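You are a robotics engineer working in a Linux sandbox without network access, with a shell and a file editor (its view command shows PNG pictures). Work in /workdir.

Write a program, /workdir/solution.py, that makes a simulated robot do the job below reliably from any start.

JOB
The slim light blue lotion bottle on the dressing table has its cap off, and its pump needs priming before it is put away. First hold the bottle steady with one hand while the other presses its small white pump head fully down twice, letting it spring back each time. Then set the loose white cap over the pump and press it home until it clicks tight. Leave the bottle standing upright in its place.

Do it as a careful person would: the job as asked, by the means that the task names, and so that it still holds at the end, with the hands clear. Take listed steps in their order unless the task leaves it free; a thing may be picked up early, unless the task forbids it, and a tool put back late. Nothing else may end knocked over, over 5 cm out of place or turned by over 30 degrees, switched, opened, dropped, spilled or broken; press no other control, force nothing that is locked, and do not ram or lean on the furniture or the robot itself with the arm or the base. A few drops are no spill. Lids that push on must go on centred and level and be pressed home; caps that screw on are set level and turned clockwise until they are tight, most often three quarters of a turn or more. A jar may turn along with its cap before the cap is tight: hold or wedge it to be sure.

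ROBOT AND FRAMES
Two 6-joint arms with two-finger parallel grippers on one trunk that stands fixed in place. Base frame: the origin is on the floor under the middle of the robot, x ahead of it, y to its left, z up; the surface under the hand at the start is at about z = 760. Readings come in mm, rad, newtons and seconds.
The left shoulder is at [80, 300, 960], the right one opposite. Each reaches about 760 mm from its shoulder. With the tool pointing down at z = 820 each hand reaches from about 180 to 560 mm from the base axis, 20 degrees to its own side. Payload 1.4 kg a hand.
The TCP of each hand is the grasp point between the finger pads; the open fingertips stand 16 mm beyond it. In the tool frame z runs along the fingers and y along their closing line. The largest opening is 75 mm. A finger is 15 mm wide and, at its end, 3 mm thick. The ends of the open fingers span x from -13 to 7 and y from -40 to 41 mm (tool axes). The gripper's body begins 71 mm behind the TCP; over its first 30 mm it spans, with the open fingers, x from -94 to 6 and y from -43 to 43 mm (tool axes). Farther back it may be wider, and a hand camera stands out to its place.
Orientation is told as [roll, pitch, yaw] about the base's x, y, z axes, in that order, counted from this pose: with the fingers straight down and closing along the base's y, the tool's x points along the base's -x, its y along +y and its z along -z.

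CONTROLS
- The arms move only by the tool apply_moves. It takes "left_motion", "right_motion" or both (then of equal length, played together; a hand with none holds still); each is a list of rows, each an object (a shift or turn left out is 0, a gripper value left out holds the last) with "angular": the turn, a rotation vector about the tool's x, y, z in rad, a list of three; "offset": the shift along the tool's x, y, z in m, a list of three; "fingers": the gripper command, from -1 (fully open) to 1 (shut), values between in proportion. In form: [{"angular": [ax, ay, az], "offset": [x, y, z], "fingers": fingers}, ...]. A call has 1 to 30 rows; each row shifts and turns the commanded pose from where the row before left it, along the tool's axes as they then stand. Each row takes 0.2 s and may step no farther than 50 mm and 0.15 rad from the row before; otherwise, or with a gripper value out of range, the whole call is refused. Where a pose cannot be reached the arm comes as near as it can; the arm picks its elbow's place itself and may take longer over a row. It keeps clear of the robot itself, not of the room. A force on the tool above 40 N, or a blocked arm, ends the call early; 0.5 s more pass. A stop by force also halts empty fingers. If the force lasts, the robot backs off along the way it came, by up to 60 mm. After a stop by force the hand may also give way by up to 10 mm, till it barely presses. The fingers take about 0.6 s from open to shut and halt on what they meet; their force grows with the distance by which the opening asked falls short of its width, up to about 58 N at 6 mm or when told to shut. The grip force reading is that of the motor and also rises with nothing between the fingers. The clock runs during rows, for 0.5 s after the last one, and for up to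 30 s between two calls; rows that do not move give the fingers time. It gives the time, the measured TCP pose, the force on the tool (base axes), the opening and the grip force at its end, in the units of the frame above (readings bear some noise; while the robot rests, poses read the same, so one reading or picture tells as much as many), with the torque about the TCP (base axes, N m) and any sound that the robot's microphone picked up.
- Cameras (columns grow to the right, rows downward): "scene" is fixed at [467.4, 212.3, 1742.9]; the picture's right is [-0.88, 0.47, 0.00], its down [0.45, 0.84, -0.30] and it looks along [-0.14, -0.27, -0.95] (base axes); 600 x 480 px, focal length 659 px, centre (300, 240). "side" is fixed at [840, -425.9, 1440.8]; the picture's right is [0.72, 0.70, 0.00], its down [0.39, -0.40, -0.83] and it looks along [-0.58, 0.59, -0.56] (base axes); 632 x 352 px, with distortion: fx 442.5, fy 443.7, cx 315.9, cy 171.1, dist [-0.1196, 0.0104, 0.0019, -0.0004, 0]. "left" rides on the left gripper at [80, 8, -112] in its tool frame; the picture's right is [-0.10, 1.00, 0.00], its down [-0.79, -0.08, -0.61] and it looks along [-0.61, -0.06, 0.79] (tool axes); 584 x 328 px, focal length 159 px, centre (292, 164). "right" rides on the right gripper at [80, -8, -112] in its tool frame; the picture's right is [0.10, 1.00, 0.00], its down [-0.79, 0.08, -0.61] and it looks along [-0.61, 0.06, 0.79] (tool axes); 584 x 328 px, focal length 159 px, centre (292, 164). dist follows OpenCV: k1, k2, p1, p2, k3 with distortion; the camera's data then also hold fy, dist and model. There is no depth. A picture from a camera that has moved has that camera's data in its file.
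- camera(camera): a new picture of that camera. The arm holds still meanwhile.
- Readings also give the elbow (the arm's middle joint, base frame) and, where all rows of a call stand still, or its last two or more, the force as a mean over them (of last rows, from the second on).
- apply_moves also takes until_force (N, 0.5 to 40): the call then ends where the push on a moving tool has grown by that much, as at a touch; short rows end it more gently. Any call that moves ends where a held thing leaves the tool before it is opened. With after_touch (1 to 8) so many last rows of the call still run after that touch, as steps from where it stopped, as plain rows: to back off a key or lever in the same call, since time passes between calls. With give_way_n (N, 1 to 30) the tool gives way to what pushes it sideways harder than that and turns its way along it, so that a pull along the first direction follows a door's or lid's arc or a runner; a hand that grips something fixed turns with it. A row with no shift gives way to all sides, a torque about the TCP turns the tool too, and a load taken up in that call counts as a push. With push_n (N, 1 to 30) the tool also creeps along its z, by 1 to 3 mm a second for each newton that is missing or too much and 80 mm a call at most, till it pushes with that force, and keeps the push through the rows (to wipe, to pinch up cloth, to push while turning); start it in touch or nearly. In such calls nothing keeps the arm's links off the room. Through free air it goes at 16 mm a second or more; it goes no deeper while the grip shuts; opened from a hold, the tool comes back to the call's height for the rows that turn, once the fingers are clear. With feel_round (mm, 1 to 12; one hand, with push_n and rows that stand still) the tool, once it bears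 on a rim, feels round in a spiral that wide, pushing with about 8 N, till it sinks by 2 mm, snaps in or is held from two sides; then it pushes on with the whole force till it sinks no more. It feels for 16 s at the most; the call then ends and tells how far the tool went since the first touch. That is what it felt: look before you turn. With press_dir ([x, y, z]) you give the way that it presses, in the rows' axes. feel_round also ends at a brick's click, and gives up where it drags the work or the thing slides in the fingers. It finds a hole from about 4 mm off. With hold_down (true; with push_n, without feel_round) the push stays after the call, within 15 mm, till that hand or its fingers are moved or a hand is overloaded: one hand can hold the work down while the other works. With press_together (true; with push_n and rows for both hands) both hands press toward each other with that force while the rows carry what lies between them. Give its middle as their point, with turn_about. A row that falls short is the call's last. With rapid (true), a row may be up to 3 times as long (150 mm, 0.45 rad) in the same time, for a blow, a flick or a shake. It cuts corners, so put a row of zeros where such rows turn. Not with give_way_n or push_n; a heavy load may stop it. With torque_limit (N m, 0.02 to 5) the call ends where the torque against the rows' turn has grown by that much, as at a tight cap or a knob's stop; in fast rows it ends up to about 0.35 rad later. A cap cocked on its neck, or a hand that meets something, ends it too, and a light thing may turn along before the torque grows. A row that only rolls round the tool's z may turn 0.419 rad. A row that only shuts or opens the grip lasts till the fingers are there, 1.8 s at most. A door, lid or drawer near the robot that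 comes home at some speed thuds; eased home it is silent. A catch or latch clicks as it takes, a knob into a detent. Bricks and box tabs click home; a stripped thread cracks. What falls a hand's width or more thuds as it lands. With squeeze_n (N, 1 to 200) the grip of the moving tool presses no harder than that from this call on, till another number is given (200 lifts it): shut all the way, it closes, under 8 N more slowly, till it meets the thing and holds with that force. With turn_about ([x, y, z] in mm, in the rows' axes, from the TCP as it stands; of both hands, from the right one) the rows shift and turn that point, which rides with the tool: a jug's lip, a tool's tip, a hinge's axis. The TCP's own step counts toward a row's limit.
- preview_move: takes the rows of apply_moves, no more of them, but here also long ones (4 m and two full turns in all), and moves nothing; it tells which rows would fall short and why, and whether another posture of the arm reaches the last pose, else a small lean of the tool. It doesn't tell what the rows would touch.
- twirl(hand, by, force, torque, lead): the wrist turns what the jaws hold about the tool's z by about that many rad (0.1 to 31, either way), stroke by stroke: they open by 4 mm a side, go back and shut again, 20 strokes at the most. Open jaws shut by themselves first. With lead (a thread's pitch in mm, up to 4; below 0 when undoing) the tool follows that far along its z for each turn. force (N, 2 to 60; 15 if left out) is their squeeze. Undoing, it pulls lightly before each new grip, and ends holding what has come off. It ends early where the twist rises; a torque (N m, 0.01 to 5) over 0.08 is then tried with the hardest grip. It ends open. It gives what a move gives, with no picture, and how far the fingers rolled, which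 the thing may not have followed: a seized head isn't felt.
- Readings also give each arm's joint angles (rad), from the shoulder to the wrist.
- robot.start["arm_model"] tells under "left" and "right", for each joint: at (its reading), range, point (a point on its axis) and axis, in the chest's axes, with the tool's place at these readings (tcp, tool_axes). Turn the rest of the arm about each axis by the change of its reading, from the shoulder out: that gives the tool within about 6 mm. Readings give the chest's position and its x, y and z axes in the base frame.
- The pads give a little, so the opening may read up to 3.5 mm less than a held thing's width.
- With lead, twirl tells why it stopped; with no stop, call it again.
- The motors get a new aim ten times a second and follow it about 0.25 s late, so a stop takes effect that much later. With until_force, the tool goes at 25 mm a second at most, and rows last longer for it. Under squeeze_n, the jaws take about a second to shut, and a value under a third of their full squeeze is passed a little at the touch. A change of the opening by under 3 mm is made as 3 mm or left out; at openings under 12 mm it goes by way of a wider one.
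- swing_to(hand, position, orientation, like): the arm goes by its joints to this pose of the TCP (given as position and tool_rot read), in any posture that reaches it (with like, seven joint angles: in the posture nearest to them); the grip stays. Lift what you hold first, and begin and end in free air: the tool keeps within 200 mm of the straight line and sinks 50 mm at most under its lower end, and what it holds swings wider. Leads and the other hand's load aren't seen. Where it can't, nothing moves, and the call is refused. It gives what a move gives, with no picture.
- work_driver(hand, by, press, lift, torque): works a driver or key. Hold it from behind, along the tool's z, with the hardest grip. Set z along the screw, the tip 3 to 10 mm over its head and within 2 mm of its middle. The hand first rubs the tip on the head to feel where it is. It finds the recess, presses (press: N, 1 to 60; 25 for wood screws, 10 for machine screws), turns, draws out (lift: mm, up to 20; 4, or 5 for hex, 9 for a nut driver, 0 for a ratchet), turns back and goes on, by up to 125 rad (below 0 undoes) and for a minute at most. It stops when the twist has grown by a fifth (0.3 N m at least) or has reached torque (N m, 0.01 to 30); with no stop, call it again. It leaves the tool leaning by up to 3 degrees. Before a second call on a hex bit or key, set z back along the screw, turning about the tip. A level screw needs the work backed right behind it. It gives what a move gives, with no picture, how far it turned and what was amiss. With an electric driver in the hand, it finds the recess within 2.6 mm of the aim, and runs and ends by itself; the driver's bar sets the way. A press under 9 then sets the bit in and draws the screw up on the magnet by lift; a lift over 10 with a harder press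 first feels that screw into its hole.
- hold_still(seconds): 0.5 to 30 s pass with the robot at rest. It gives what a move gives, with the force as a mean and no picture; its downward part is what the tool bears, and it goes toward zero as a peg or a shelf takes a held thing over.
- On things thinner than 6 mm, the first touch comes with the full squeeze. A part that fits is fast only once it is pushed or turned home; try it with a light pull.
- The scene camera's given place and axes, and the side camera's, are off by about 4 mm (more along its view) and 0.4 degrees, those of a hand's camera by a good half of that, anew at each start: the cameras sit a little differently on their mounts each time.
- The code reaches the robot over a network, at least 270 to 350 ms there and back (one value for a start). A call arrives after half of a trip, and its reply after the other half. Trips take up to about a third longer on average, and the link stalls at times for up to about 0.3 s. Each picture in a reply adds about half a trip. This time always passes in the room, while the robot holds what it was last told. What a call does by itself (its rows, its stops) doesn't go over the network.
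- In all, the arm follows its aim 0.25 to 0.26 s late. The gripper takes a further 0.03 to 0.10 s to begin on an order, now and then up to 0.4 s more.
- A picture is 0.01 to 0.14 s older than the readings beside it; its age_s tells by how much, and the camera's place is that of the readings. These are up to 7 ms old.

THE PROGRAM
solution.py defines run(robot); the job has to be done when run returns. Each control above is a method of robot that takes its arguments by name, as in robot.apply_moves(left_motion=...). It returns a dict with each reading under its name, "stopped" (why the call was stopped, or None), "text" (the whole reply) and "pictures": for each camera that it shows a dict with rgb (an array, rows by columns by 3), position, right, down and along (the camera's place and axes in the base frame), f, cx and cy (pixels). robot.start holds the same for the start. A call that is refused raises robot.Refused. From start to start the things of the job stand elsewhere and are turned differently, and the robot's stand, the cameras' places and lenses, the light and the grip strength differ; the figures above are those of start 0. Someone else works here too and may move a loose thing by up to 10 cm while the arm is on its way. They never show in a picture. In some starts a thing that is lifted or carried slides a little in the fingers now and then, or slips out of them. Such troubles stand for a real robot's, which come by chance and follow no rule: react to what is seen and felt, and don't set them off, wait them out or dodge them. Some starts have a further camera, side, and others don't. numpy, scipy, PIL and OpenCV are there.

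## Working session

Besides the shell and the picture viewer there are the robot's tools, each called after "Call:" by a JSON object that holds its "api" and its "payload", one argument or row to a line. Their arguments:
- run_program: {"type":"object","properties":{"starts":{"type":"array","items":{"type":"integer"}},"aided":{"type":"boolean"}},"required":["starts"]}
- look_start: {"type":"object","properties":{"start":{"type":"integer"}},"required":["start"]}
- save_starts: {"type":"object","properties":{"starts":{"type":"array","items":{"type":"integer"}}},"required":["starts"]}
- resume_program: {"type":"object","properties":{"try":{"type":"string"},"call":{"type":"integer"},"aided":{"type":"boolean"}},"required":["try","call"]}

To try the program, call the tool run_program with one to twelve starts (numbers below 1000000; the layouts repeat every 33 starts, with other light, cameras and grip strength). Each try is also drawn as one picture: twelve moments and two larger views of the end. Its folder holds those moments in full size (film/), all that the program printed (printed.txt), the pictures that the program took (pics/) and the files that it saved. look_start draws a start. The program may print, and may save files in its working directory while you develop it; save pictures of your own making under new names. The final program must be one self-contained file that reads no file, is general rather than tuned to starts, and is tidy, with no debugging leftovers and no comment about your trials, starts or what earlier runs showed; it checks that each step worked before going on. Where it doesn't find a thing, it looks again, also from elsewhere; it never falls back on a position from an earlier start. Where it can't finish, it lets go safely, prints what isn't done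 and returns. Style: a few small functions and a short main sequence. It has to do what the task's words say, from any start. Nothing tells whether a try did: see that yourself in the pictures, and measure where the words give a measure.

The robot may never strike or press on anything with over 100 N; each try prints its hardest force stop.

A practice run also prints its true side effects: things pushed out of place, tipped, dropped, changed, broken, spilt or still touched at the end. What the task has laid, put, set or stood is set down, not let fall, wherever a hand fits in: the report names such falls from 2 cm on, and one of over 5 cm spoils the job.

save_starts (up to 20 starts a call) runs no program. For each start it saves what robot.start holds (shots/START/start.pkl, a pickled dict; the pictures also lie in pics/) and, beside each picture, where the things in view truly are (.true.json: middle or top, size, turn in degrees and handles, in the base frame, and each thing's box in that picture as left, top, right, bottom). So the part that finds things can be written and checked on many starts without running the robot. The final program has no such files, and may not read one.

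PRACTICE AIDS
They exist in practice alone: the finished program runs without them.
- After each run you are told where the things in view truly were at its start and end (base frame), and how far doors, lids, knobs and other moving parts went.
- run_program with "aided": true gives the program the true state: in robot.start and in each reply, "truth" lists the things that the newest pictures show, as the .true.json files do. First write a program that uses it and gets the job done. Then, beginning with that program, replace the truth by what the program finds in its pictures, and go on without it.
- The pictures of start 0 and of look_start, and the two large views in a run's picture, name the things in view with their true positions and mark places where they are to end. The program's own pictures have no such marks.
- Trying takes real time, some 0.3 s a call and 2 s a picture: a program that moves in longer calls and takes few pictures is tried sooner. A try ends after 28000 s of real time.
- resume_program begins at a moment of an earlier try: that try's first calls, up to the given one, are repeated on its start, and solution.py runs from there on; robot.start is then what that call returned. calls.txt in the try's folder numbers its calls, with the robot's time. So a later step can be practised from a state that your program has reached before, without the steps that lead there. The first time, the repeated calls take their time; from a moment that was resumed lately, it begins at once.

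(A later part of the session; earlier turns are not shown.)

Call:
{"api": "run_program", "payload": {
  "starts": [224,225,226,227,228,229,230,231,232,233,234,235]
}}

```text
start 224: the program ran to its end; ended at 285 s after 180 calls; force stops 0; side effects: none; picture: runs/041_start224/film.png
truly, at the start (base frame, mm): face lotion bottle middle [393.0, -74.0, 818.0], turned -149.0 degrees; face lotion bottle pump middle [393.0, -74.0, 886.0], slid to -0.0 (shut 0.0, open 4.0); face lotion bottle cap middle [490.0, 50.0, 775.0], turned -90.0 degrees; honey cream jar lid middle [675.0, 365.0, 797.0], turned -75.0 degrees; honey cream jar middle [675.0, 365.0, 780.0], turned -75.0 degrees; expired clay mask jar lid middle [690.0, 190.0, 798.0], turned -90.0 degrees; aloe cream jar lid middle [710.0, 280.0, 803.0], turned -15.0 degrees; expired clay mask jar middle [690.0, 190.0, 781.0], turned -90.0 degrees; aloe cream jar middle [710.0, 280.0, 782.0], turned -15.0 degrees; shea butter jar lid middle [728.0, 339.0, 795.0], turned -16.0 degrees; shea butter jar middle [728.0, 339.0, 779.0], turned -16.0 degrees; lip balm stick cap middle [690.0, 110.0, 816.0], turned -90.0 degrees; sleep cream jar lid middle [710.0, 445.0, 797.0], turned -132.0 degrees; lip balm stick middle [690.0, 110.0, 792.0], turned -90.0 degrees; sleep cream jar middle [710.0, 445.0, 781.0], turned -132.0 degrees; give-away box middle [750.0, -320.0, 805.0], turned -92.0 degrees
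truly, at the end (base frame, mm): face lotion bottle middle [388.0, -77.0, 818.0], turned -147.0 degrees; face lotion bottle pump middle [388.0, -77.0, 886.0], slid to -0.0 (shut 0.0, open 4.0); face lotion bottle cap middle [388.0, -77.0, 882.0], turned -111.0 degrees; honey cream jar lid middle [675.0, 365.0, 797.0], turned -75.0 degrees; honey cream jar middle [675.0, 365.0, 780.0], turned -75.0 degrees; aloe cream jar lid middle [710.0, 280.0, 803.0], turned -15.0 degrees; sleep cream jar lid middle [710.0, 445.0, 797.0], turned -132.0 degrees; aloe cream jar middle [710.0, 280.0, 782.0], turned -15.0 degrees; expired clay mask jar lid middle [690.0, 190.0, 798.0], turned -90.0 degrees; shea butter jar lid middle [728.0, 339.0, 795.0], turned -16.0 degrees; day cream jar lid middle [685.0, 525.0, 798.0], turned -40.0 degrees; sleep cream jar middle [710.0, 445.0, 781.0], turned -132.0 degrees; expired clay mask jar middle [690.0, 190.0, 781.0], turned -90.0 degrees; shea butter jar middle [728.0, 339.0, 779.0], turned -16.0 degrees; slotted basket middle [315.0, 686.0, 755.0], turned -90.0 degrees; day cream jar middle [685.0, 525.0, 781.0], turned -40.0 degrees
truly, parts that move: face lotion bottle pump slides from 0 (shut) to 4 (open) mm: -0 at the start, -0 to 4 on the way, -0 at the end
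The pump is primed and the cap is on tight.

start 225: the program ran to its end; ended at 329 s after 213 calls; force stops 0; side effects: none; picture: runs/041_start225/film.png
truly, at the start (base frame, mm): face lotion bottle middle [601.0, 32.0, 818.0], turned 24.0 degrees; face lotion bottle pump middle [601.0, 32.0, 886.0], slid to -0.0 (shut 0.0, open 4.0); face lotion bottle cap middle [490.0, 50.0, 775.0], turned -90.0 degrees; honey cream jar lid middle [675.0, 365.0, 797.0], turned -75.0 degrees; honey cream jar middle [675.0, 365.0, 780.0], turned -75.0 degrees; aloe cream jar lid middle [710.0, 280.0, 803.0], turned -15.0 degrees; expired clay mask jar lid middle [690.0, 190.0, 798.0], turned -90.0 degrees; aloe cream jar middle [710.0, 280.0, 782.0], turned -15.0 degrees; expired clay mask jar middle [690.0, 190.0, 781.0], turned -90.0 degrees; shea butter jar lid middle [728.0, 339.0, 795.0], turned -16.0 degrees; shea butter jar middle [728.0, 339.0, 779.0], turned -16.0 degrees; sleep cream jar lid middle [710.0, 445.0, 797.0], turned -132.0 degrees; lip balm stick cap middle [690.0, 110.0, 816.0], turned -90.0 degrees; sleep cream jar middle [710.0, 445.0, 781.0], turned -132.0 degrees; lip balm stick middle [690.0, 110.0, 792.0], turned -90.0 degrees; give-away box middle [750.0, -320.0, 805.0], turned -92.0 degrees
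truly, at the end (base frame, mm): face lotion bottle middle [613.0, 25.0, 818.0], turned 23.0 degrees; face lotion bottle pump middle [613.0, 25.0, 886.0], slid to -0.0 (shut 0.0, open 4.0); honey cream jar lid middle [675.0, 365.0, 797.0], turned -75.0 degrees; honey cream jar middle [675.0, 365.0, 780.0], turned -75.0 degrees; aloe cream jar lid middle [710.0, 280.0, 803.0], turned -15.0 degrees; sleep cream jar lid middle [710.0, 445.0, 797.0], turned -132.0 degrees; aloe cream jar middle [710.0, 280.0, 782.0], turned -15.0 degrees; expired clay mask jar lid middle [690.0, 190.0, 798.0], turned -90.0 degrees; shea butter jar lid middle [728.0, 339.0, 795.0], turned -16.0 degrees; day cream jar lid middle [685.0, 525.0, 798.0], turned -40.0 degrees; sleep cream jar middle [710.0, 445.0, 781.0], turned -132.0 degrees; expired clay mask jar middle [690.0, 190.0, 781.0], turned -90.0 degrees; shea butter jar middle [728.0, 339.0, 779.0], turned -16.0 degrees; day cream jar middle [685.0, 525.0, 781.0], turned -40.0 degrees; face lotion bottle cap middle [613.0, 25.0, 882.0], turned -90.0 degrees; give-away box middle [750.0, -320.0, 805.0], turned -92.0 degrees
truly, parts that move: face lotion bottle pump slides from 0 (shut) to 4 (open) mm: -0 at the start, -0 to 4 on the way, -0 at the end
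The pump is primed and the cap is on tight.

start 226: the program ran to its end; ended at 275 s after 161 calls; force stops 0; side effects: none; picture: runs/041_start226/film.png
truly, at the start (base frame, mm): face lotion bottle middle [364.0, -109.0, 818.0], turned -31.0 degrees; face lotion bottle pump middle [364.0, -109.0, 886.0], slid to -0.0 (shut 0.0, open 4.0); honey cream jar lid middle [625.0, 365.0, 797.0], turned -75.0 degrees; honey cream jar middle [625.0, 365.0, 780.0], turned -75.0 degrees; aloe cream jar lid middle [660.0, 280.0, 803.0], turned -15.0 degrees; face lotion bottle cap middle [440.0, 50.0, 775.0], turned -90.0 degrees; expired clay mask jar lid middle [640.0, 190.0, 798.0], turned -90.0 degrees; aloe cream jar middle [660.0, 280.0, 782.0], turned -15.0 degrees; expired clay mask jar middle [640.0, 190.0, 781.0], turned -90.0 degrees; shea butter jar lid middle [678.0, 339.0, 795.0], turned -16.0 degrees; shea butter jar middle [678.0, 339.0, 779.0], turned -16.0 degrees; sleep cream jar lid middle [660.0, 445.0, 797.0], turned -132.0 degrees; lip balm stick cap middle [640.0, 110.0, 816.0], turned -90.0 degrees; give-away box middle [700.0, -320.0, 805.0], turned -92.0 degrees; lip balm stick middle [640.0, 110.0, 792.0], turned -90.0 degrees; enzyme mask jar lid middle [702.0, 244.0, 783.0], turned 5.0 degrees
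truly, at the end (base frame, mm): face lotion bottle middle [355.0, -113.0, 818.0], turned -33.0 degrees; face lotion bottle pump middle [355.0, -113.0, 886.0], slid to -0.0 (shut 0.0, open 4.0); face lotion bottle cap middle [355.0, -113.0, 882.0], turned -104.0 degrees; honey cream jar lid middle [625.0, 365.0, 797.0], turned -75.0 degrees; honey cream jar middle [625.0, 365.0, 780.0], turned -75.0 degrees; aloe cream jar lid middle [660.0, 280.0, 803.0], turned -15.0 degrees; sleep cream jar lid middle [660.0, 445.0, 797.0], turned -132.0 degrees; aloe cream jar middle [660.0, 280.0, 782.0], turned -15.0 degrees; shea butter jar lid middle [678.0, 339.0, 795.0], turned -16.0 degrees; expired clay mask jar lid middle [640.0, 190.0, 798.0], turned -90.0 degrees; sleep cream jar middle [660.0, 445.0, 781.0], turned -132.0 degrees; day cream jar lid middle [635.0, 525.0, 798.0], turned -40.0 degrees; shea butter jar middle [678.0, 339.0, 779.0], turned -16.0 degrees; expired clay mask jar middle [640.0, 190.0, 781.0], turned -90.0 degrees; day cream jar middle [635.0, 525.0, 781.0], turned -40.0 degrees; give-away box middle [700.0, -320.0, 805.0], turned -92.0 degrees
truly, parts that move: face lotion bottle pump slides from 0 (shut) to 4 (open) mm: -0 at the start, -0 to 4 on the way, -0 at the end
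The pump is primed and the cap is on tight.

start 227: the program ran to its end; ended at 285 s after 174 calls; force stops 0; side effects: none; picture: runs/041_start227/film.png
truly, at the start (base frame, mm): face lotion bottle middle [411.0, -60.0, 818.0], turned -172.0 degrees; face lotion bottle pump middle [411.0, -60.0, 886.0], slid to -0.0 (shut 0.0, open 4.0); face lotion bottle cap middle [490.0, 50.0, 775.0], turned -90.0 degrees; honey cream jar lid middle [675.0, 365.0, 797.0], turned -75.0 degrees; honey cream jar middle [675.0, 365.0, 780.0], turned -75.0 degrees; aloe cream jar lid middle [710.0, 280.0, 803.0], turned -15.0 degrees; expired clay mask jar lid middle [690.0, 190.0, 798.0], turned -90.0 degrees; aloe cream jar middle [710.0, 280.0, 782.0], turned -15.0 degrees; expired clay mask jar middle [690.0, 190.0, 781.0], turned -90.0 degrees; shea butter jar lid middle [728.0, 339.0, 795.0], turned -16.0 degrees; shea butter jar middle [728.0, 339.0, 779.0], turned -16.0 degrees; sleep cream jar lid middle [710.0, 445.0, 797.0], turned -132.0 degrees; lip balm stick cap middle [690.0, 110.0, 816.0], turned -90.0 degrees; sleep cream jar middle [710.0, 445.0, 781.0], turned -132.0 degrees; lip balm stick middle [690.0, 110.0, 792.0], turned -90.0 degrees; give-away box middle [750.0, -320.0, 805.0], turned -92.0 degrees
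truly, at the end (base frame, mm): face lotion bottle middle [410.0, -59.0, 818.0], turned -172.0 degrees; face lotion bottle pump middle [410.0, -59.0, 886.0], slid to -0.0 (shut 0.0, open 4.0); face lotion bottle cap middle [410.0, -59.0, 882.0], turned -112.0 degrees; honey cream jar lid middle [675.0, 365.0, 797.0], turned -75.0 degrees; honey cream jar middle [675.0, 365.0, 780.0], turned -75.0 degrees; retinol cream jar lid middle [407.0, 679.0, 794.0], turned 0.0 degrees; aloe cream jar lid middle [710.0, 280.0, 803.0], turned -15.0 degrees; sleep cream jar lid middle [710.0, 445.0, 797.0], turned -132.0 degrees; aloe cream jar middle [710.0, 280.0, 782.0], turned -15.0 degrees; expired clay mask jar lid middle [690.0, 190.0, 798.0], turned -90.0 degrees; shea butter jar lid middle [728.0, 339.0, 795.0], turned -16.0 degrees; day cream jar lid middle [685.0, 525.0, 798.0], turned -40.0 degrees; sleep cream jar middle [710.0, 445.0, 781.0], turned -132.0 degrees; expired clay mask jar middle [690.0, 190.0, 781.0], turned -90.0 degrees; shea butter jar middle [728.0, 339.0, 779.0], turned -16.0 degrees; slotted basket middle [315.0, 686.0, 755.0], turned -90.0 degrees
truly, parts that move: face lotion bottle pump slides from 0 (shut) to 4 (open) mm: -0 at the start, -0 to 4 on the way, -0 at the end
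The pump is primed and the cap is on tight.

start 228: the program ran to its end; ended at 301 s after 175 calls; force stops 0; side effects: none; picture: runs/041_start228/film.png
truly, at the start (base frame, mm): face lotion bottle middle [554.0, -155.0, 818.0], turned 80.0 degrees; face lotion bottle pump middle [554.0, -155.0, 886.0], slid to -0.0 (shut 0.0, open 4.0); face lotion bottle cap middle [540.0, 50.0, 775.0], turned -90.0 degrees; honey cream jar lid middle [725.0, 365.0, 797.0], turned -75.0 degrees; honey cream jar middle [725.0, 365.0, 780.0], turned -75.0 degrees; expired clay mask jar lid middle [740.0, 190.0, 798.0], turned -90.0 degrees; aloe cream jar lid middle [760.0, 280.0, 803.0], turned -15.0 degrees; expired clay mask jar middle [740.0, 190.0, 781.0], turned -90.0 degrees; aloe cream jar middle [760.0, 280.0, 782.0], turned -15.0 degrees; retinol cream jar lid middle [457.0, 679.0, 794.0], turned 0.0 degrees; shea butter jar lid middle [778.0, 339.0, 795.0], turned -16.0 degrees; lip balm stick cap middle [740.0, 110.0, 816.0], turned -90.0 degrees; shea butter jar middle [778.0, 339.0, 779.0], turned -16.0 degrees; sleep cream jar lid middle [760.0, 445.0, 797.0], turned -132.0 degrees; lip balm stick middle [740.0, 110.0, 792.0], turned -90.0 degrees; sleep cream jar middle [760.0, 445.0, 781.0], turned -132.0 degrees
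truly, at the end (base frame, mm): face lotion bottle middle [563.0, -153.0, 818.0], turned 81.0 degrees; face lotion bottle pump middle [563.0, -153.0, 886.0], slid to -0.0 (shut 0.0, open 4.0); face lotion bottle cap middle [563.0, -153.0, 882.0], turned -107.0 degrees; honey cream jar lid middle [725.0, 365.0, 797.0], turned -75.0 degrees; honey cream jar middle [725.0, 365.0, 780.0], turned -75.0 degrees; aloe cream jar lid middle [760.0, 280.0, 803.0], turned -15.0 degrees; renewing serum bottle dropper middle [422.0, 748.0, 786.0], turned -90.0 degrees; sleep cream jar lid middle [760.0, 445.0, 797.0], turned -132.0 degrees; day cream jar lid middle [735.0, 525.0, 798.0], turned -40.0 degrees; essence bottle cap middle [465.0, 751.0, 809.0], turned -90.0 degrees; expired clay mask jar lid middle [740.0, 190.0, 798.0], turned -90.0 degrees; aloe cream jar middle [760.0, 280.0, 782.0], turned -15.0 degrees; shea butter jar lid middle [778.0, 339.0, 795.0], turned -16.0 degrees; sleep cream jar middle [760.0, 445.0, 781.0], turned -132.0 degrees; day cream jar middle [735.0, 525.0, 781.0], turned -40.0 degrees
truly, parts that move: face lotion bottle pump slides from 0 (shut) to 4 (open) mm: -0 at the start, -0 to 4 on the way, -0 at the end
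The pump is primed and the cap is on tight.

start 229: the program ran to its end; ended at 288 s after 179 calls; force stops 0; side effects: none; picture: runs/041_start229/film.png
truly, at the start (base frame, mm): face lotion bottle middle [398.0, -30.0, 818.0], turned 77.0 degrees; face lotion bottle pump middle [398.0, -30.0, 886.0], slid to -0.0 (shut 0.0, open 4.0); face lotion bottle cap middle [490.0, 100.0, 775.0], turned -90.0 degrees; expired clay mask jar lid middle [690.0, 240.0, 798.0], turned -90.0 degrees; honey cream jar lid middle [675.0, 415.0, 797.0], turned -75.0 degrees; honey cream jar middle [675.0, 415.0, 780.0], turned -75.0 degrees; expired clay mask jar middle [690.0, 240.0, 781.0], turned -90.0 degrees; aloe cream jar lid middle [710.0, 330.0, 803.0], turned -15.0 degrees; aloe cream jar middle [710.0, 330.0, 782.0], turned -15.0 degrees; lip balm stick cap middle [690.0, 160.0, 816.0], turned -90.0 degrees; lip balm stick middle [690.0, 160.0, 792.0], turned -90.0 degrees; shea butter jar lid middle [728.0, 389.0, 795.0], turned -16.0 degrees; shea butter jar middle [728.0, 389.0, 779.0], turned -16.0 degrees; give-away box middle [750.0, -270.0, 805.0], turned -92.0 degrees; enzyme mask jar lid middle [752.0, 294.0, 783.0], turned 5.0 degrees; enzyme mask jar middle [752.0, 294.0, 773.0], turned 5.0 degrees
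truly, at the end (base frame, mm): face lotion bottle middle [405.0, -39.0, 818.0], turned 77.0 degrees; face lotion bottle pump middle [405.0, -39.0, 886.0], slid to -0.0 (shut 0.0, open 4.0); face lotion bottle cap middle [405.0, -39.0, 882.0], turned -102.0 degrees; honey cream jar lid middle [675.0, 415.0, 797.0], turned -75.0 degrees; honey cream jar middle [675.0, 415.0, 780.0], turned -75.0 degrees; expired clay mask jar lid middle [690.0, 240.0, 798.0], turned -90.0 degrees; aloe cream jar lid middle [710.0, 330.0, 803.0], turned -15.0 degrees; expired clay mask jar middle [690.0, 240.0, 781.0], turned -90.0 degrees; aloe cream jar middle [710.0, 330.0, 782.0], turned -15.0 degrees; shea butter jar lid middle [728.0, 389.0, 795.0], turned -16.0 degrees; lip balm stick cap middle [690.0, 160.0, 816.0], turned -90.0 degrees; sleep cream jar lid middle [710.0, 495.0, 797.0], turned -132.0 degrees; shea butter jar middle [728.0, 389.0, 779.0], turned -16.0 degrees; lip balm stick middle [690.0, 160.0, 792.0], turned -90.0 degrees; sleep cream jar middle [710.0, 495.0, 781.0], turned -132.0 degrees; day cream jar lid middle [685.0, 575.0, 798.0], turned -40.0 degrees
truly, parts that move: face lotion bottle pump slides from 0 (shut) to 4 (open) mm: -0 at the start, -0 to 4 on the way, -0 at the end
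The pump is primed and the cap is on tight.

start 230: the program ran to its end; ended at 405 s after 244 calls; force stops 0; side effects: none; picture: runs/041_start230/film.png
truly, at the start (base frame, mm): face lotion bottle middle [552.0, 3.0, 818.0], turned -97.0 degrees; face lotion bottle pump middle [552.0, 3.0, 886.0], slid to -0.0 (shut 0.0, open 4.0); honey cream jar lid middle [625.0, 365.0, 797.0], turned -75.0 degrees; honey cream jar middle [625.0, 365.0, 780.0], turned -75.0 degrees; aloe cream jar lid middle [660.0, 280.0, 803.0], turned -15.0 degrees; face lotion bottle cap middle [440.0, 50.0, 775.0], turned -90.0 degrees; expired clay mask jar lid middle [640.0, 190.0, 798.0], turned -90.0 degrees; aloe cream jar middle [660.0, 280.0, 782.0], turned -15.0 degrees; expired clay mask jar middle [640.0, 190.0, 781.0], turned -90.0 degrees; shea butter jar lid middle [678.0, 339.0, 795.0], turned -16.0 degrees; shea butter jar middle [678.0, 339.0, 779.0], turned -16.0 degrees; sleep cream jar lid middle [660.0, 445.0, 797.0], turned -132.0 degrees; lip balm stick cap middle [640.0, 110.0, 816.0], turned -90.0 degrees; give-away box middle [700.0, -320.0, 805.0], turned -92.0 degrees; sleep cream jar middle [660.0, 445.0, 781.0], turned -132.0 degrees; lip balm stick middle [640.0, 110.0, 792.0], turned -90.0 degrees
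truly, at the end (base frame, mm): face lotion bottle middle [539.0, -9.0, 818.0], turned -99.0 degrees; face lotion bottle pump middle [539.0, -9.0, 886.0], slid to -0.0 (shut 0.0, open 4.0); honey cream jar lid middle [625.0, 365.0, 797.0], turned -75.0 degrees; honey cream jar middle [625.0, 365.0, 780.0], turned -75.0 degrees; aloe cream jar lid middle [660.0, 280.0, 803.0], turned -15.0 degrees; sleep cream jar lid middle [660.0, 445.0, 797.0], turned -132.0 degrees; aloe cream jar middle [660.0, 280.0, 782.0], turned -15.0 degrees; shea butter jar lid middle [678.0, 339.0, 795.0], turned -16.0 degrees; expired clay mask jar lid middle [640.0, 190.0, 798.0], turned -90.0 degrees; day cream jar lid middle [635.0, 525.0, 798.0], turned -40.0 degrees; sleep cream jar middle [660.0, 445.0, 781.0], turned -132.0 degrees; shea butter jar middle [678.0, 339.0, 779.0], turned -16.0 degrees; expired clay mask jar middle [640.0, 190.0, 781.0], turned -90.0 degrees; retinol cream jar lid middle [357.0, 679.0, 794.0], turned 0.0 degrees; day cream jar middle [635.0, 525.0, 781.0], turned -40.0 degrees; give-away box middle [700.0, -320.0, 805.0], turned -92.0 degrees
truly, parts that move: face lotion bottle pump slides from 0 (shut) to 4 (open) mm: -0 at the start, -0 to 4 on the way, -0 at the end
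Trouble: the cap did not click
The pump is primed and the cap is on tight.

start 231: the program ran to its end; ended at 282 s after 170 calls; force stops 0; side effects: none; picture: runs/041_start231/film.png
truly, at the start (base frame, mm): face lotion bottle middle [477.0, 45.0, 818.0], turned -167.0 degrees; face lotion bottle pump middle [477.0, 45.0, 886.0], slid to -0.0 (shut 0.0, open 4.0); face lotion bottle cap middle [490.0, 100.0, 775.0], turned -90.0 degrees; expired clay mask jar lid middle [690.0, 240.0, 798.0], turned -90.0 degrees; honey cream jar lid middle [675.0, 415.0, 797.0], turned -75.0 degrees; expired clay mask jar middle [690.0, 240.0, 781.0], turned -90.0 degrees; honey cream jar middle [675.0, 415.0, 780.0], turned -75.0 degrees; aloe cream jar lid middle [710.0, 330.0, 803.0], turned -15.0 degrees; aloe cream jar middle [710.0, 330.0, 782.0], turned -15.0 degrees; lip balm stick cap middle [690.0, 160.0, 816.0], turned -90.0 degrees; lip balm stick middle [690.0, 160.0, 792.0], turned -90.0 degrees; shea butter jar lid middle [728.0, 389.0, 795.0], turned -16.0 degrees; shea butter jar middle [728.0, 389.0, 779.0], turned -16.0 degrees; give-away box middle [750.0, -270.0, 805.0], turned -92.0 degrees; enzyme mask jar lid middle [752.0, 294.0, 783.0], turned 5.0 degrees; lip balm stick cap middle [710.0, 110.0, 816.0], turned -70.0 degrees
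truly, at the end (base frame, mm): face lotion bottle middle [475.0, 47.0, 818.0], turned -166.0 degrees; face lotion bottle pump middle [475.0, 47.0, 886.0], slid to -0.0 (shut 0.0, open 4.0); face lotion bottle cap middle [475.0, 47.0, 882.0], turned -32.0 degrees; honey cream jar lid middle [675.0, 415.0, 797.0], turned -75.0 degrees; honey cream jar middle [675.0, 415.0, 780.0], turned -75.0 degrees; aloe cream jar lid middle [710.0, 330.0, 803.0], turned -15.0 degrees; expired clay mask jar lid middle [690.0, 240.0, 798.0], turned -90.0 degrees; expired clay mask jar middle [690.0, 240.0, 781.0], turned -90.0 degrees; aloe cream jar middle [710.0, 330.0, 782.0], turned -15.0 degrees; shea butter jar lid middle [728.0, 389.0, 795.0], turned -16.0 degrees; lip balm stick cap middle [690.0, 160.0, 816.0], turned -90.0 degrees; sleep cream jar lid middle [710.0, 495.0, 797.0], turned -132.0 degrees; shea butter jar middle [728.0, 389.0, 779.0], turned -16.0 degrees; lip balm stick middle [690.0, 160.0, 792.0], turned -90.0 degrees; sleep cream jar middle [710.0, 495.0, 781.0], turned -132.0 degrees; retinol cream jar lid middle [407.0, 729.0, 794.0], turned 0.0 degrees
truly, parts that move: face lotion bottle pump slides from 0 (shut) to 4 (open) mm: -0 at the start, -0 to 4 on the way, -0 at the end
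The pump is primed and the cap is on tight.

start 232: the program ran to its end; ended at 306 s after 178 calls; force stops 0; side effects: none; picture: runs/041_start232/film.png
truly, at the start (base frame, mm): face lotion bottle middle [449.0, 39.0, 818.0], turned 99.0 degrees; face lotion bottle pump middle [449.0, 39.0, 886.0], slid to -0.0 (shut 0.0, open 4.0); face lotion bottle cap middle [490.0, 100.0, 775.0], turned -90.0 degrees; honey cream jar lid middle [675.0, 415.0, 797.0], turned -75.0 degrees; expired clay mask jar lid middle [690.0, 240.0, 798.0], turned -90.0 degrees; honey cream jar middle [675.0, 415.0, 780.0], turned -75.0 degrees; expired clay mask jar middle [690.0, 240.0, 781.0], turned -90.0 degrees; aloe cream jar lid middle [710.0, 330.0, 803.0], turned -15.0 degrees; aloe cream jar middle [710.0, 330.0, 782.0], turned -15.0 degrees; lip balm stick cap middle [690.0, 160.0, 816.0], turned -90.0 degrees; lip balm stick middle [690.0, 160.0, 792.0], turned -90.0 degrees; shea butter jar lid middle [728.0, 389.0, 795.0], turned -16.0 degrees; shea butter jar middle [728.0, 389.0, 779.0], turned -16.0 degrees; give-away box middle [750.0, -270.0, 805.0], turned -92.0 degrees; enzyme mask jar lid middle [752.0, 294.0, 783.0], turned 5.0 degrees; enzyme mask jar middle [752.0, 294.0, 773.0], turned 5.0 degrees
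truly, at the end (base frame, mm): face lotion bottle middle [459.0, 32.0, 818.0], turned 97.0 degrees; face lotion bottle pump middle [459.0, 32.0, 886.0], slid to -0.0 (shut 0.0, open 4.0); face lotion bottle cap middle [459.0, 32.0, 882.0], turned -30.0 degrees; honey cream jar lid middle [675.0, 415.0, 797.0], turned -75.0 degrees; honey cream jar middle [675.0, 415.0, 780.0], turned -75.0 degrees; aloe cream jar lid middle [710.0, 330.0, 803.0], turned -15.0 degrees; expired clay mask jar lid middle [690.0, 240.0, 798.0], turned -90.0 degrees; expired clay mask jar middle [690.0, 240.0, 781.0], turned -90.0 degrees; aloe cream jar middle [710.0, 330.0, 782.0], turned -15.0 degrees; shea butter jar lid middle [728.0, 389.0, 795.0], turned -16.0 degrees; lip balm stick cap middle [690.0, 160.0, 816.0], turned -90.0 degrees; sleep cream jar lid middle [710.0, 495.0, 797.0], turned -132.0 degrees; shea butter jar middle [728.0, 389.0, 779.0], turned -16.0 degrees; sleep cream jar middle [710.0, 495.0, 781.0], turned -132.0 degrees; lip balm stick middle [690.0, 160.0, 792.0], turned -90.0 degrees; retinol cream jar lid middle [407.0, 729.0, 794.0], turned 0.0 degrees
truly, parts that move: face lotion bottle pump slides from 0 (shut) to 4 (open) mm: -0 at the start, -0 to 4 on the way, -0 at the end
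The pump is primed and the cap is on tight.

start 233: the program ran to its end; ended at 293 s after 177 calls; force stops 0; side effects: none; picture: runs/041_start233/film.png
truly, at the start (base frame, mm): face lotion bottle middle [369.0, -144.0, 818.0], turned 135.0 degrees; face lotion bottle pump middle [369.0, -144.0, 886.0], slid to -0.0 (shut 0.0, open 4.0); honey cream jar lid middle [625.0, 365.0, 797.0], turned -75.0 degrees; honey cream jar middle [625.0, 365.0, 780.0], turned -75.0 degrees; face lotion bottle cap middle [440.0, 50.0, 775.0], turned -90.0 degrees; aloe cream jar lid middle [660.0, 280.0, 803.0], turned -15.0 degrees; expired clay mask jar lid middle [640.0, 190.0, 798.0], turned -90.0 degrees; aloe cream jar middle [660.0, 280.0, 782.0], turned -15.0 degrees; expired clay mask jar middle [640.0, 190.0, 781.0], turned -90.0 degrees; shea butter jar lid middle [678.0, 339.0, 795.0], turned -16.0 degrees; shea butter jar middle [678.0, 339.0, 779.0], turned -16.0 degrees; sleep cream jar lid middle [660.0, 445.0, 797.0], turned -132.0 degrees; give-away box middle [700.0, -320.0, 805.0], turned -92.0 degrees; lip balm stick cap middle [640.0, 110.0, 816.0], turned -90.0 degrees; lip balm stick middle [640.0, 110.0, 792.0], turned -90.0 degrees; enzyme mask jar lid middle [702.0, 244.0, 783.0], turned 5.0 degrees
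truly, at the end (base frame, mm): face lotion bottle middle [373.0, -139.0, 818.0], turned 134.0 degrees; face lotion bottle pump middle [373.0, -139.0, 886.0], slid to -0.0 (shut 0.0, open 4.0); face lotion bottle cap middle [373.0, -139.0, 882.0], turned -102.0 degrees; honey cream jar lid middle [625.0, 365.0, 797.0], turned -75.0 degrees; honey cream jar middle [625.0, 365.0, 780.0], turned -75.0 degrees; aloe cream jar lid middle [660.0, 280.0, 803.0], turned -15.0 degrees; sleep cream jar lid middle [660.0, 445.0, 797.0], turned -132.0 degrees; shea butter jar lid middle [678.0, 339.0, 795.0], turned -16.0 degrees; aloe cream jar middle [660.0, 280.0, 782.0], turned -15.0 degrees; expired clay mask jar lid middle [640.0, 190.0, 798.0], turned -90.0 degrees; day cream jar lid middle [635.0, 525.0, 798.0], turned -40.0 degrees; sleep cream jar middle [660.0, 445.0, 781.0], turned -132.0 degrees; shea butter jar middle [678.0, 339.0, 779.0], turned -16.0 degrees; expired clay mask jar middle [640.0, 190.0, 781.0], turned -90.0 degrees; day cream jar middle [635.0, 525.0, 781.0], turned -40.0 degrees; give-away box middle [700.0, -320.0, 805.0], turned -92.0 degrees
truly, parts that move: face lotion bottle pump slides from 0 (shut) to 4 (open) mm: -0 at the start, -0 to 4 on the way, -0 at the end
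The pump is primed and the cap is on tight.

start 234: the program ran to its end; ended at 279 s after 180 calls; force stops 0; side effects: none; picture: runs/041_start234/film.png
truly, at the start (base frame, mm): face lotion bottle middle [432.0, -73.0, 818.0], turned 90.0 degrees; face lotion bottle pump middle [432.0, -73.0, 886.0], slid to -0.0 (shut 0.0, open 4.0); honey cream jar lid middle [625.0, 365.0, 797.0], turned -75.0 degrees; honey cream jar middle [625.0, 365.0, 780.0], turned -75.0 degrees; aloe cream jar lid middle [660.0, 280.0, 803.0], turned -15.0 degrees; face lotion bottle cap middle [440.0, 50.0, 775.0], turned -90.0 degrees; expired clay mask jar lid middle [640.0, 190.0, 798.0], turned -90.0 degrees; aloe cream jar middle [660.0, 280.0, 782.0], turned -15.0 degrees; expired clay mask jar middle [640.0, 190.0, 781.0], turned -90.0 degrees; shea butter jar lid middle [678.0, 339.0, 795.0], turned -16.0 degrees; shea butter jar middle [678.0, 339.0, 779.0], turned -16.0 degrees; sleep cream jar lid middle [660.0, 445.0, 797.0], turned -132.0 degrees; lip balm stick cap middle [640.0, 110.0, 816.0], turned -90.0 degrees; give-away box middle [700.0, -320.0, 805.0], turned -92.0 degrees; sleep cream jar middle [660.0, 445.0, 781.0], turned -132.0 degrees; lip balm stick middle [640.0, 110.0, 792.0], turned -90.0 degrees
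truly, at the end (base frame, mm): face lotion bottle middle [439.0, -69.0, 818.0], turned 90.0 degrees; face lotion bottle pump middle [439.0, -69.0, 886.0], slid to -0.0 (shut 0.0, open 4.0); face lotion bottle cap middle [439.0, -69.0, 882.0], turned -101.0 degrees; honey cream jar lid middle [625.0, 365.0, 797.0], turned -75.0 degrees; honey cream jar middle [625.0, 365.0, 780.0], turned -75.0 degrees; aloe cream jar lid middle [660.0, 280.0, 803.0], turned -15.0 degrees; sleep cream jar lid middle [660.0, 445.0, 797.0], turned -132.0 degrees; aloe cream jar middle [660.0, 280.0, 782.0], turned -15.0 degrees; shea butter jar lid middle [678.0, 339.0, 795.0], turned -16.0 degrees; expired clay mask jar lid middle [640.0, 190.0, 798.0], turned -90.0 degrees; sleep cream jar middle [660.0, 445.0, 781.0], turned -132.0 degrees; day cream jar lid middle [635.0, 525.0, 798.0], turned -40.0 degrees; shea butter jar middle [678.0, 339.0, 779.0], turned -16.0 degrees; expired clay mask jar middle [640.0, 190.0, 781.0], turned -90.0 degrees; day cream jar middle [635.0, 525.0, 781.0], turned -40.0 degrees; retinol cream jar lid middle [357.0, 679.0, 794.0], turned 0.0 degrees
truly, parts that move: face lotion bottle pump slides from 0 (shut) to 4 (open) mm: -0 at the start, -0 to 4 on the way, -0 at the end
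The pump is primed and the cap is on tight.

start 235: the program ran to its end; ended at 297 s after 181 calls; force stops 0; side effects: none; picture: runs/041_start235/film.png
truly, at the start (base frame, mm): face lotion bottle middle [526.0, -175.0, 818.0], turned 15.0 degrees; face lotion bottle pump middle [526.0, -175.0, 886.0], slid to -0.0 (shut 0.0, open 4.0); face lotion bottle cap middle [540.0, 50.0, 775.0], turned -90.0 degrees; honey cream jar lid middle [725.0, 365.0, 797.0], turned -75.0 degrees; honey cream jar middle [725.0, 365.0, 780.0], turned -75.0 degrees; expired clay mask jar lid middle [740.0, 190.0, 798.0], turned -90.0 degrees; aloe cream jar lid middle [760.0, 280.0, 803.0], turned -15.0 degrees; expired clay mask jar middle [740.0, 190.0, 781.0], turned -90.0 degrees; aloe cream jar middle [760.0, 280.0, 782.0], turned -15.0 degrees; shea butter jar lid middle [778.0, 339.0, 795.0], turned -16.0 degrees; lip balm stick cap middle [740.0, 110.0, 816.0], turned -90.0 degrees; retinol cream jar lid middle [457.0, 679.0, 794.0], turned 0.0 degrees; shea butter jar middle [778.0, 339.0, 779.0], turned -16.0 degrees; sleep cream jar lid middle [760.0, 445.0, 797.0], turned -132.0 degrees; lip balm stick middle [740.0, 110.0, 792.0], turned -90.0 degrees; sleep cream jar middle [760.0, 445.0, 781.0], turned -132.0 degrees
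truly, at the end (base frame, mm): face lotion bottle middle [528.0, -175.0, 818.0], turned 15.0 degrees; face lotion bottle pump middle [528.0, -175.0, 886.0], slid to -0.0 (shut 0.0, open 4.0); face lotion bottle cap middle [528.0, -175.0, 882.0], turned -120.0 degrees; honey cream jar lid middle [725.0, 365.0, 797.0], turned -75.0 degrees; honey cream jar middle [725.0, 365.0, 780.0], turned -75.0 degrees; rose lotion bottle cap middle [369.0, 746.0, 807.0], turned -90.0 degrees; aloe cream jar lid middle [760.0, 280.0, 803.0], turned -15.0 degrees; renewing serum bottle dropper middle [422.0, 748.0, 786.0], turned -90.0 degrees; sleep cream jar lid middle [760.0, 445.0, 797.0], turned -132.0 degrees; day cream jar lid middle [735.0, 525.0, 798.0], turned -40.0 degrees; expired clay mask jar lid middle [740.0, 190.0, 798.0], turned -90.0 degrees; essence bottle cap middle [465.0, 751.0, 809.0], turned -90.0 degrees; aloe cream jar middle [760.0, 280.0, 782.0], turned -15.0 degrees; day cream jar middle [735.0, 525.0, 781.0], turned -40.0 degrees; expired clay mask jar middle [740.0, 190.0, 781.0], turned -90.0 degrees
truly, parts that move: face lotion bottle pump slides from 0 (shut) to 4 (open) mm: -0 at the start, -0 to 4 on the way, -0 at the end
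The pump is primed and the cap is on tight.
```

View /workdir/runs/041_start230/film.png

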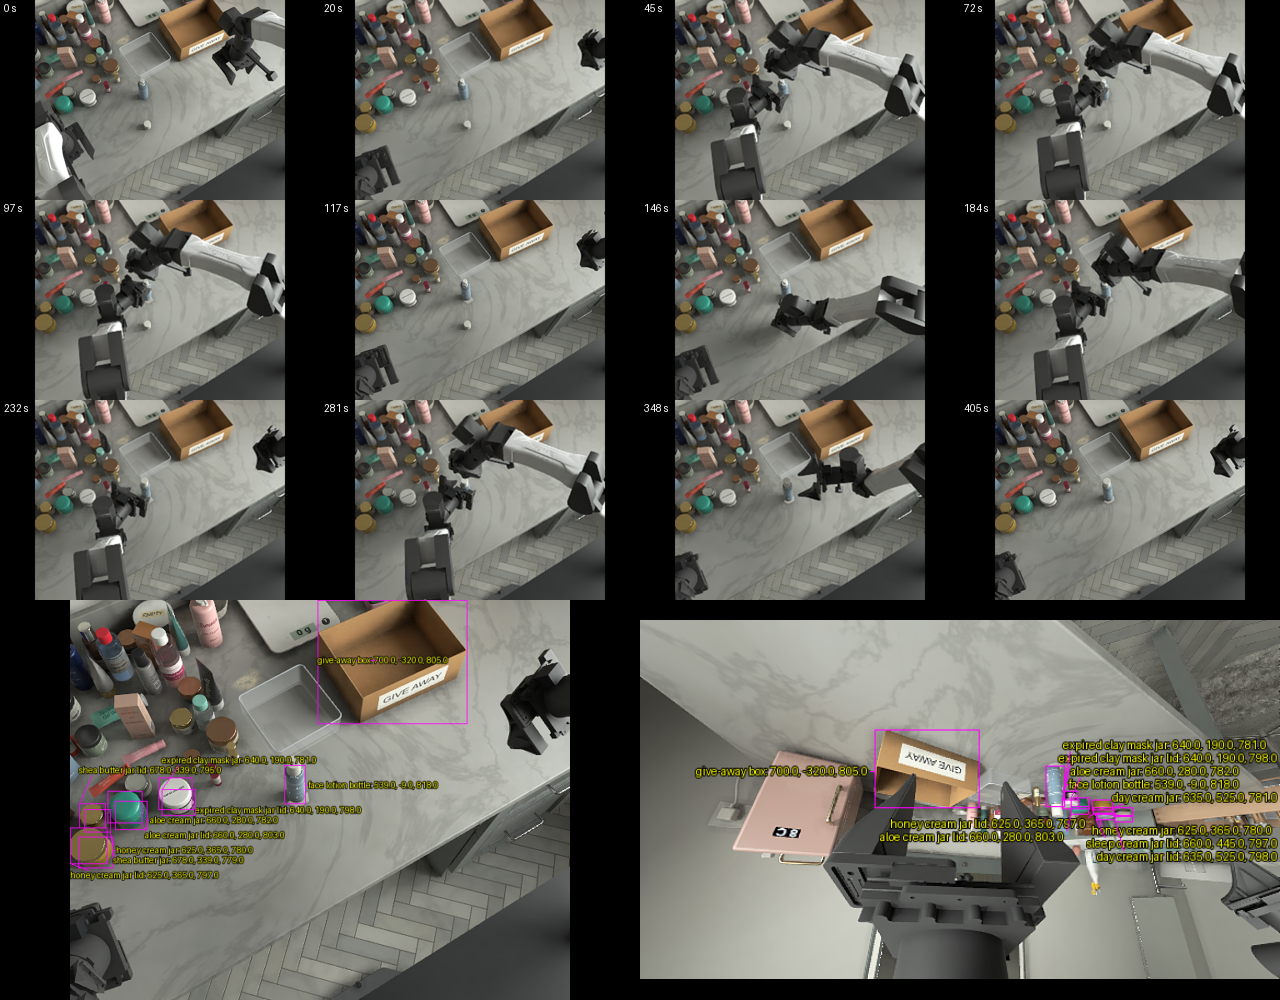

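```bash
cd /workdir/runs/041_start230 && ls; cat printed.txt; grep -n -i "click\|snap\|thud" calls.txt | head; sed -n 150,250p calls.txt | cut -c1-200
```

```text
calls.txt
film
film.png
pics
printed.txt
solution.py
Trouble: the cap did not click
The pump is primed and the cap is on tight.
150 252.2 s apply_moves
151 252.6 s camera
152 255.8 s apply_moves
153 256.2 s camera
154 257.3 s camera
155 260.5 s apply_moves
156 260.9 s camera
157 263.5 s apply_moves
158 263.9 s camera
159 266.1 s apply_moves
160 267.2 s apply_moves
161 268.3 s apply_moves
162 268.6 s camera
163 270.4 s apply_moves
164 270.8 s camera
165 271.4 s camera
166 272.8 s apply_moves
167 274.0 s apply_moves
168 275.2 s apply_moves
169 275.6 s camera
170 276.3 s camera
171 277.8 s apply_moves
172 278.9 s apply_moves
173 279.3 s camera
174 281.4 s apply_moves
175 282.5 s apply_moves
176 283.6 s apply_moves
177 284.7 s apply_moves
178 285.1 s camera
179 286.8 s apply_moves
180 287.9 s apply_moves
181 288.2 s camera
182 292.8 s apply_moves
183 293.1 s camera
184 294.9 s apply_moves
185 296.2 s apply_moves
186 299.4 s apply_moves
187 302.3 s apply_moves
188 304.6 s apply_moves
189 306.3 s apply_moves
190 310.4 s apply_moves
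191 311.5 s apply_moves
192 312.8 s apply_moves
193 314.6 s apply_moves
194 317.5 s apply_moves
195 319.8 s apply_moves
196 320.9 s apply_moves
197 322.2 s apply_moves
198 323.5 s apply_moves
199 326.0 s apply_moves
200 329.1 s apply_moves
201 329.4 s camera
202 334.5 s apply_moves
203 341.2 s apply_moves
204 344.1 s apply_moves
205 344.5 s camera
206 347.6 s apply_moves
207 348.0 s camera
208 349.1 s camera
209 352.6 s apply_moves
210 352.9 s camera
211 355.3 s apply_moves
212 355.7 s camera
213 357.8 s apply_moves
214 358.2 s camera
215 359.9 s apply_moves
216 360.9 s apply_moves
217 361.3 s camera
218 362.0 s camera
219 363.8 s apply_moves
220 364.9 s apply_moves
221 365.9 s apply_moves
222 366.3 s camera
223 368.3 s apply_moves
224 369.4 s apply_moves
225 369.8 s camera
226 374.3 s apply_moves
227 374.7 s camera
228 376.5 s apply_moves
229 377.5 s apply_moves
230 378.7 s apply_moves
231 379.9 s apply_moves
232 383.2 s apply_moves
233 385.5 s apply_moves
234 386.6 s apply_moves
235 387.9 s apply_moves
236 389.7 s apply_moves
237 392.8 s apply_moves
238 395.1 s apply_moves
239 396.1 s apply_moves
240 397.2 s apply_moves
241 398.5 s apply_moves
242 401.2 s apply_moves
243 404.1 s apply_moves
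244 404.4 s camera
```

```bash
cd /workdir && cp solution.py /tmp/final_v1.py && cp solution.py final_v1.py && cat > solution.py <<'E'
def run(robot):
    for cam in ("scene", "right", "left"):
        r = robot.camera(camera=cam)
        for t in r.get("truth", []):
            if "face lotion" in t["name"]:
                print(cam, t["name"], t["centre"], t.get("tilt"))
E
```

```text
(no output)
```

Call:
{"api": "resume_program", "payload": {
  "try": "041_start230",
  "call": 244,
  "aided": true
}}

```text
start 230: the program ran to its end; ended at 407 s after 3 calls; force stops 0; side effects: none; picture: runs/042_start230/film.png
truly, at the start (base frame, mm): face lotion bottle middle [552.0, 3.0, 818.0], turned -97.0 degrees; face lotion bottle pump middle [552.0, 3.0, 886.0], slid to -0.0 (shut 0.0, open 4.0); honey cream jar lid middle [625.0, 365.0, 797.0], turned -75.0 degrees; honey cream jar middle [625.0, 365.0, 780.0], turned -75.0 degrees; aloe cream jar lid middle [660.0, 280.0, 803.0], turned -15.0 degrees; face lotion bottle cap middle [440.0, 50.0, 775.0], turned -90.0 degrees; expired clay mask jar lid middle [640.0, 190.0, 798.0], turned -90.0 degrees; aloe cream jar middle [660.0, 280.0, 782.0], turned -15.0 degrees; expired clay mask jar middle [640.0, 190.0, 781.0], turned -90.0 degrees; shea butter jar lid middle [678.0, 339.0, 795.0], turned -16.0 degrees; shea butter jar middle [678.0, 339.0, 779.0], turned -16.0 degrees; sleep cream jar lid middle [660.0, 445.0, 797.0], turned -132.0 degrees; lip balm stick cap middle [640.0, 110.0, 816.0], turned -90.0 degrees; give-away box middle [700.0, -320.0, 805.0], turned -92.0 degrees; sleep cream jar middle [660.0, 445.0, 781.0], turned -132.0 degrees; lip balm stick middle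 [640.0, 110.0, 792.0], turned -90.0 degrees
truly, at the end (base frame, mm): face lotion bottle middle [539.0, -9.0, 818.0], turned -99.0 degrees; face lotion bottle pump middle [539.0, -9.0, 886.0], slid to -0.0 (shut 0.0, open 4.0); honey cream jar lid middle [625.0, 365.0, 797.0], turned -75.0 degrees; honey cream jar middle [625.0, 365.0, 780.0], turned -75.0 degrees; aloe cream jar lid middle [660.0, 280.0, 803.0], turned -15.0 degrees; sleep cream jar lid middle [660.0, 445.0, 797.0], turned -132.0 degrees; aloe cream jar middle [660.0, 280.0, 782.0], turned -15.0 degrees; shea butter jar lid middle [678.0, 339.0, 795.0], turned -16.0 degrees; expired clay mask jar lid middle [640.0, 190.0, 798.0], turned -90.0 degrees; day cream jar lid middle [635.0, 525.0, 798.0], turned -40.0 degrees; sleep cream jar middle [660.0, 445.0, 781.0], turned -132.0 degrees; shea butter jar middle [678.0, 339.0, 779.0], turned -16.0 degrees; expired clay mask jar middle [640.0, 190.0, 781.0], turned -90.0 degrees; retinol cream jar lid middle [357.0, 679.0, 794.0], turned 0.0 degrees; day cream jar middle [635.0, 525.0, 781.0], turned -40.0 degrees; give-away box middle [700.0, -320.0, 805.0], turned -92.0 degrees
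truly, parts that move: face lotion bottle pump slides from 0 (shut) to 4 (open) mm: -0 at the start, -0 to 4 on the way, -0 at the end
scene face lotion bottle [539.0, -9.0, 818.0] 0
scene face lotion bottle pump [539.0, -9.0, 886.0] None
right face lotion bottle [539.0, -9.0, 818.0] 0
right face lotion bottle pump [539.0, -9.0, 886.0] None
left face lotion bottle [539.0, -9.0, 818.0] 0
left face lotion bottle pump [539.0, -9.0, 886.0] None
```

```bash
cd /workdir && cat > solution.py <<'E'
def run(robot):
    print(robot.start["text"][-900:])
    for cam in ("right", "left"):
        r = robot.camera(camera=cam)
        print(len(r.get("truth", [])))
        for t in r.get("truth", []):
            if "face lotion" in t["name"]:
                print(cam, t["name"], t["centre"], t.get("tilt"))
E
```

```text
(no output)
```

Call:
{"api": "resume_program", "payload": {
  "try": "041_start230",
  "call": 232,
  "aided": true
}}

```text
start 230: the program ran to its end; ended at 385 s after 2 calls; force stops 0; side effects: pile face lotion is still touched; pile face lotion/cap is still touched; picture: runs/043_start230/film.png
truly, at the start (base frame, mm): face lotion bottle middle [552.0, 3.0, 818.0], turned -97.0 degrees; face lotion bottle pump middle [552.0, 3.0, 886.0], slid to -0.0 (shut 0.0, open 4.0); honey cream jar lid middle [625.0, 365.0, 797.0], turned -75.0 degrees; honey cream jar middle [625.0, 365.0, 780.0], turned -75.0 degrees; aloe cream jar lid middle [660.0, 280.0, 803.0], turned -15.0 degrees; face lotion bottle cap middle [440.0, 50.0, 775.0], turned -90.0 degrees; expired clay mask jar lid middle [640.0, 190.0, 798.0], turned -90.0 degrees; aloe cream jar middle [660.0, 280.0, 782.0], turned -15.0 degrees; expired clay mask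 jar middle [640.0, 190.0, 781.0], turned -90.0 degrees; shea butter jar lid middle [678.0, 339.0, 795.0], turned -16.0 degrees; shea butter jar middle [678.0, 339.0, 779.0], turned -16.0 degrees; sleep cream jar lid middle [660.0, 445.0, 797.0], turned -132.0 degrees; lip balm stick cap middle [640.0, 110.0, 816.0], turned -90.0 degrees; give-away box middle [700.0, -320.0, 805.0], turned -92.0 degrees; sleep cream jar middle [660.0, 445.0, 781.0], turned -132.0 degrees; lip balm stick middle [640.0, 110.0, 792.0], turned -90.0 degrees
truly, at the end (base frame, mm): face lotion bottle middle [539.0, -9.0, 818.0], turned -99.0 degrees; face lotion bottle pump middle [539.0, -9.0, 886.0], slid to -0.0 (shut 0.0, open 4.0); face lotion bottle cap middle [539.0, -9.0, 882.0], turned -105.0 degrees; lip balm stick cap middle [660.0, 60.0, 816.0], turned -70.0 degrees; lip balm stick middle [660.0, 60.0, 792.0], turned -70.0 degrees; lip balm stick cap middle [640.0, 110.0, 816.0], turned -90.0 degrees; lip balm stick middle [640.0, 110.0, 792.0], turned -90.0 degrees; square bin middle [690.0, -80.0, 787.0], turned -87.0 degrees; cooling gel jar lid middle [717.0, 57.0, 798.0], turned -22.0 degrees; cooling gel jar middle [717.0, 57.0, 780.0], turned -22.0 degrees; lip salve pot lid middle [705.0, 130.0, 777.0], turned -60.0 degrees; expired clay mask jar lid middle [640.0, 190.0, 798.0], turned -90.0 degrees; lip salve pot middle [705.0, 130.0, 769.0], turned -60.0 degrees; expired clay mask jar middle [640.0, 190.0, 781.0], turned -90.0 degrees; travel bottle cap middle [770.0, 70.0, 835.0], turned -90.0 degrees; travel bottle middle [770.0, 70.0, 797.0], turned -90.0 degrees
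truly, parts that move: face lotion bottle pump slides from 0 (shut) to 4 (open) mm: -0 at the start, -0 to 4 on the way, -0 at the end
t: 383.2
left_position: [538.3, -8.0, 913.5]
left_tool_rot: [-0.005, -0.654, -1.045]
left_wrist_force: [-0.7, -0.6, 11.2]
left_mean force: [-1.31, 0.35, 11.08]
left_ft_torque: [-0.04, 0.05, 0.04]
left_width: 0.0
left_grip_force: 0.5
left_joint angles: [0.511, 0.85, 0.0, 0.963, 0.749, 1.25, -0.44]
left_elbow: [249.8, 193.0, 1134.1]
right_position: [531.9, -12.5, 854.2]
right_tool_rot: [0.209, -1.382, 0.846]
right_wrist_force: [-3.2, -1.3, 2.5]
right_mean force: [-2.94, -1.11, 1.99]
right_ft_torque: [-0.01, 0.01, -0.04]
right_width: 32.6
right_grip_force: 28.7
right_joint angles: [0.363, 0.773, 0.0, 1.976, -0.939, 0.887, -0.113]
right_elbow: [251.0, -227.1, 1148.9]
left joints allow a turn about the tool's z of: [1.571, -2.618]
chest position: [-0.1, -0.1, 960.0]
chest axes: [[1.0, 0.0, 0.0002], [0.0, 1.0, 0.0], [-0.0002, 0.0, 1.0]]
heard: snap
16
right face lotion bottle [539.0, -9.0, 818.0] 0
right face lotion bottle pump [539.0, -9.0, 886.0] None
right face lotion bottle cap [539.0, -9.0, 882.0] 1
16
left face lotion bottle [539.0, -9.0, 818.0] 0
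left face lotion bottle pump [539.0, -9.0, 886.0] None
left face lotion bottle cap [539.0, -9.0, 882.0] 1
```

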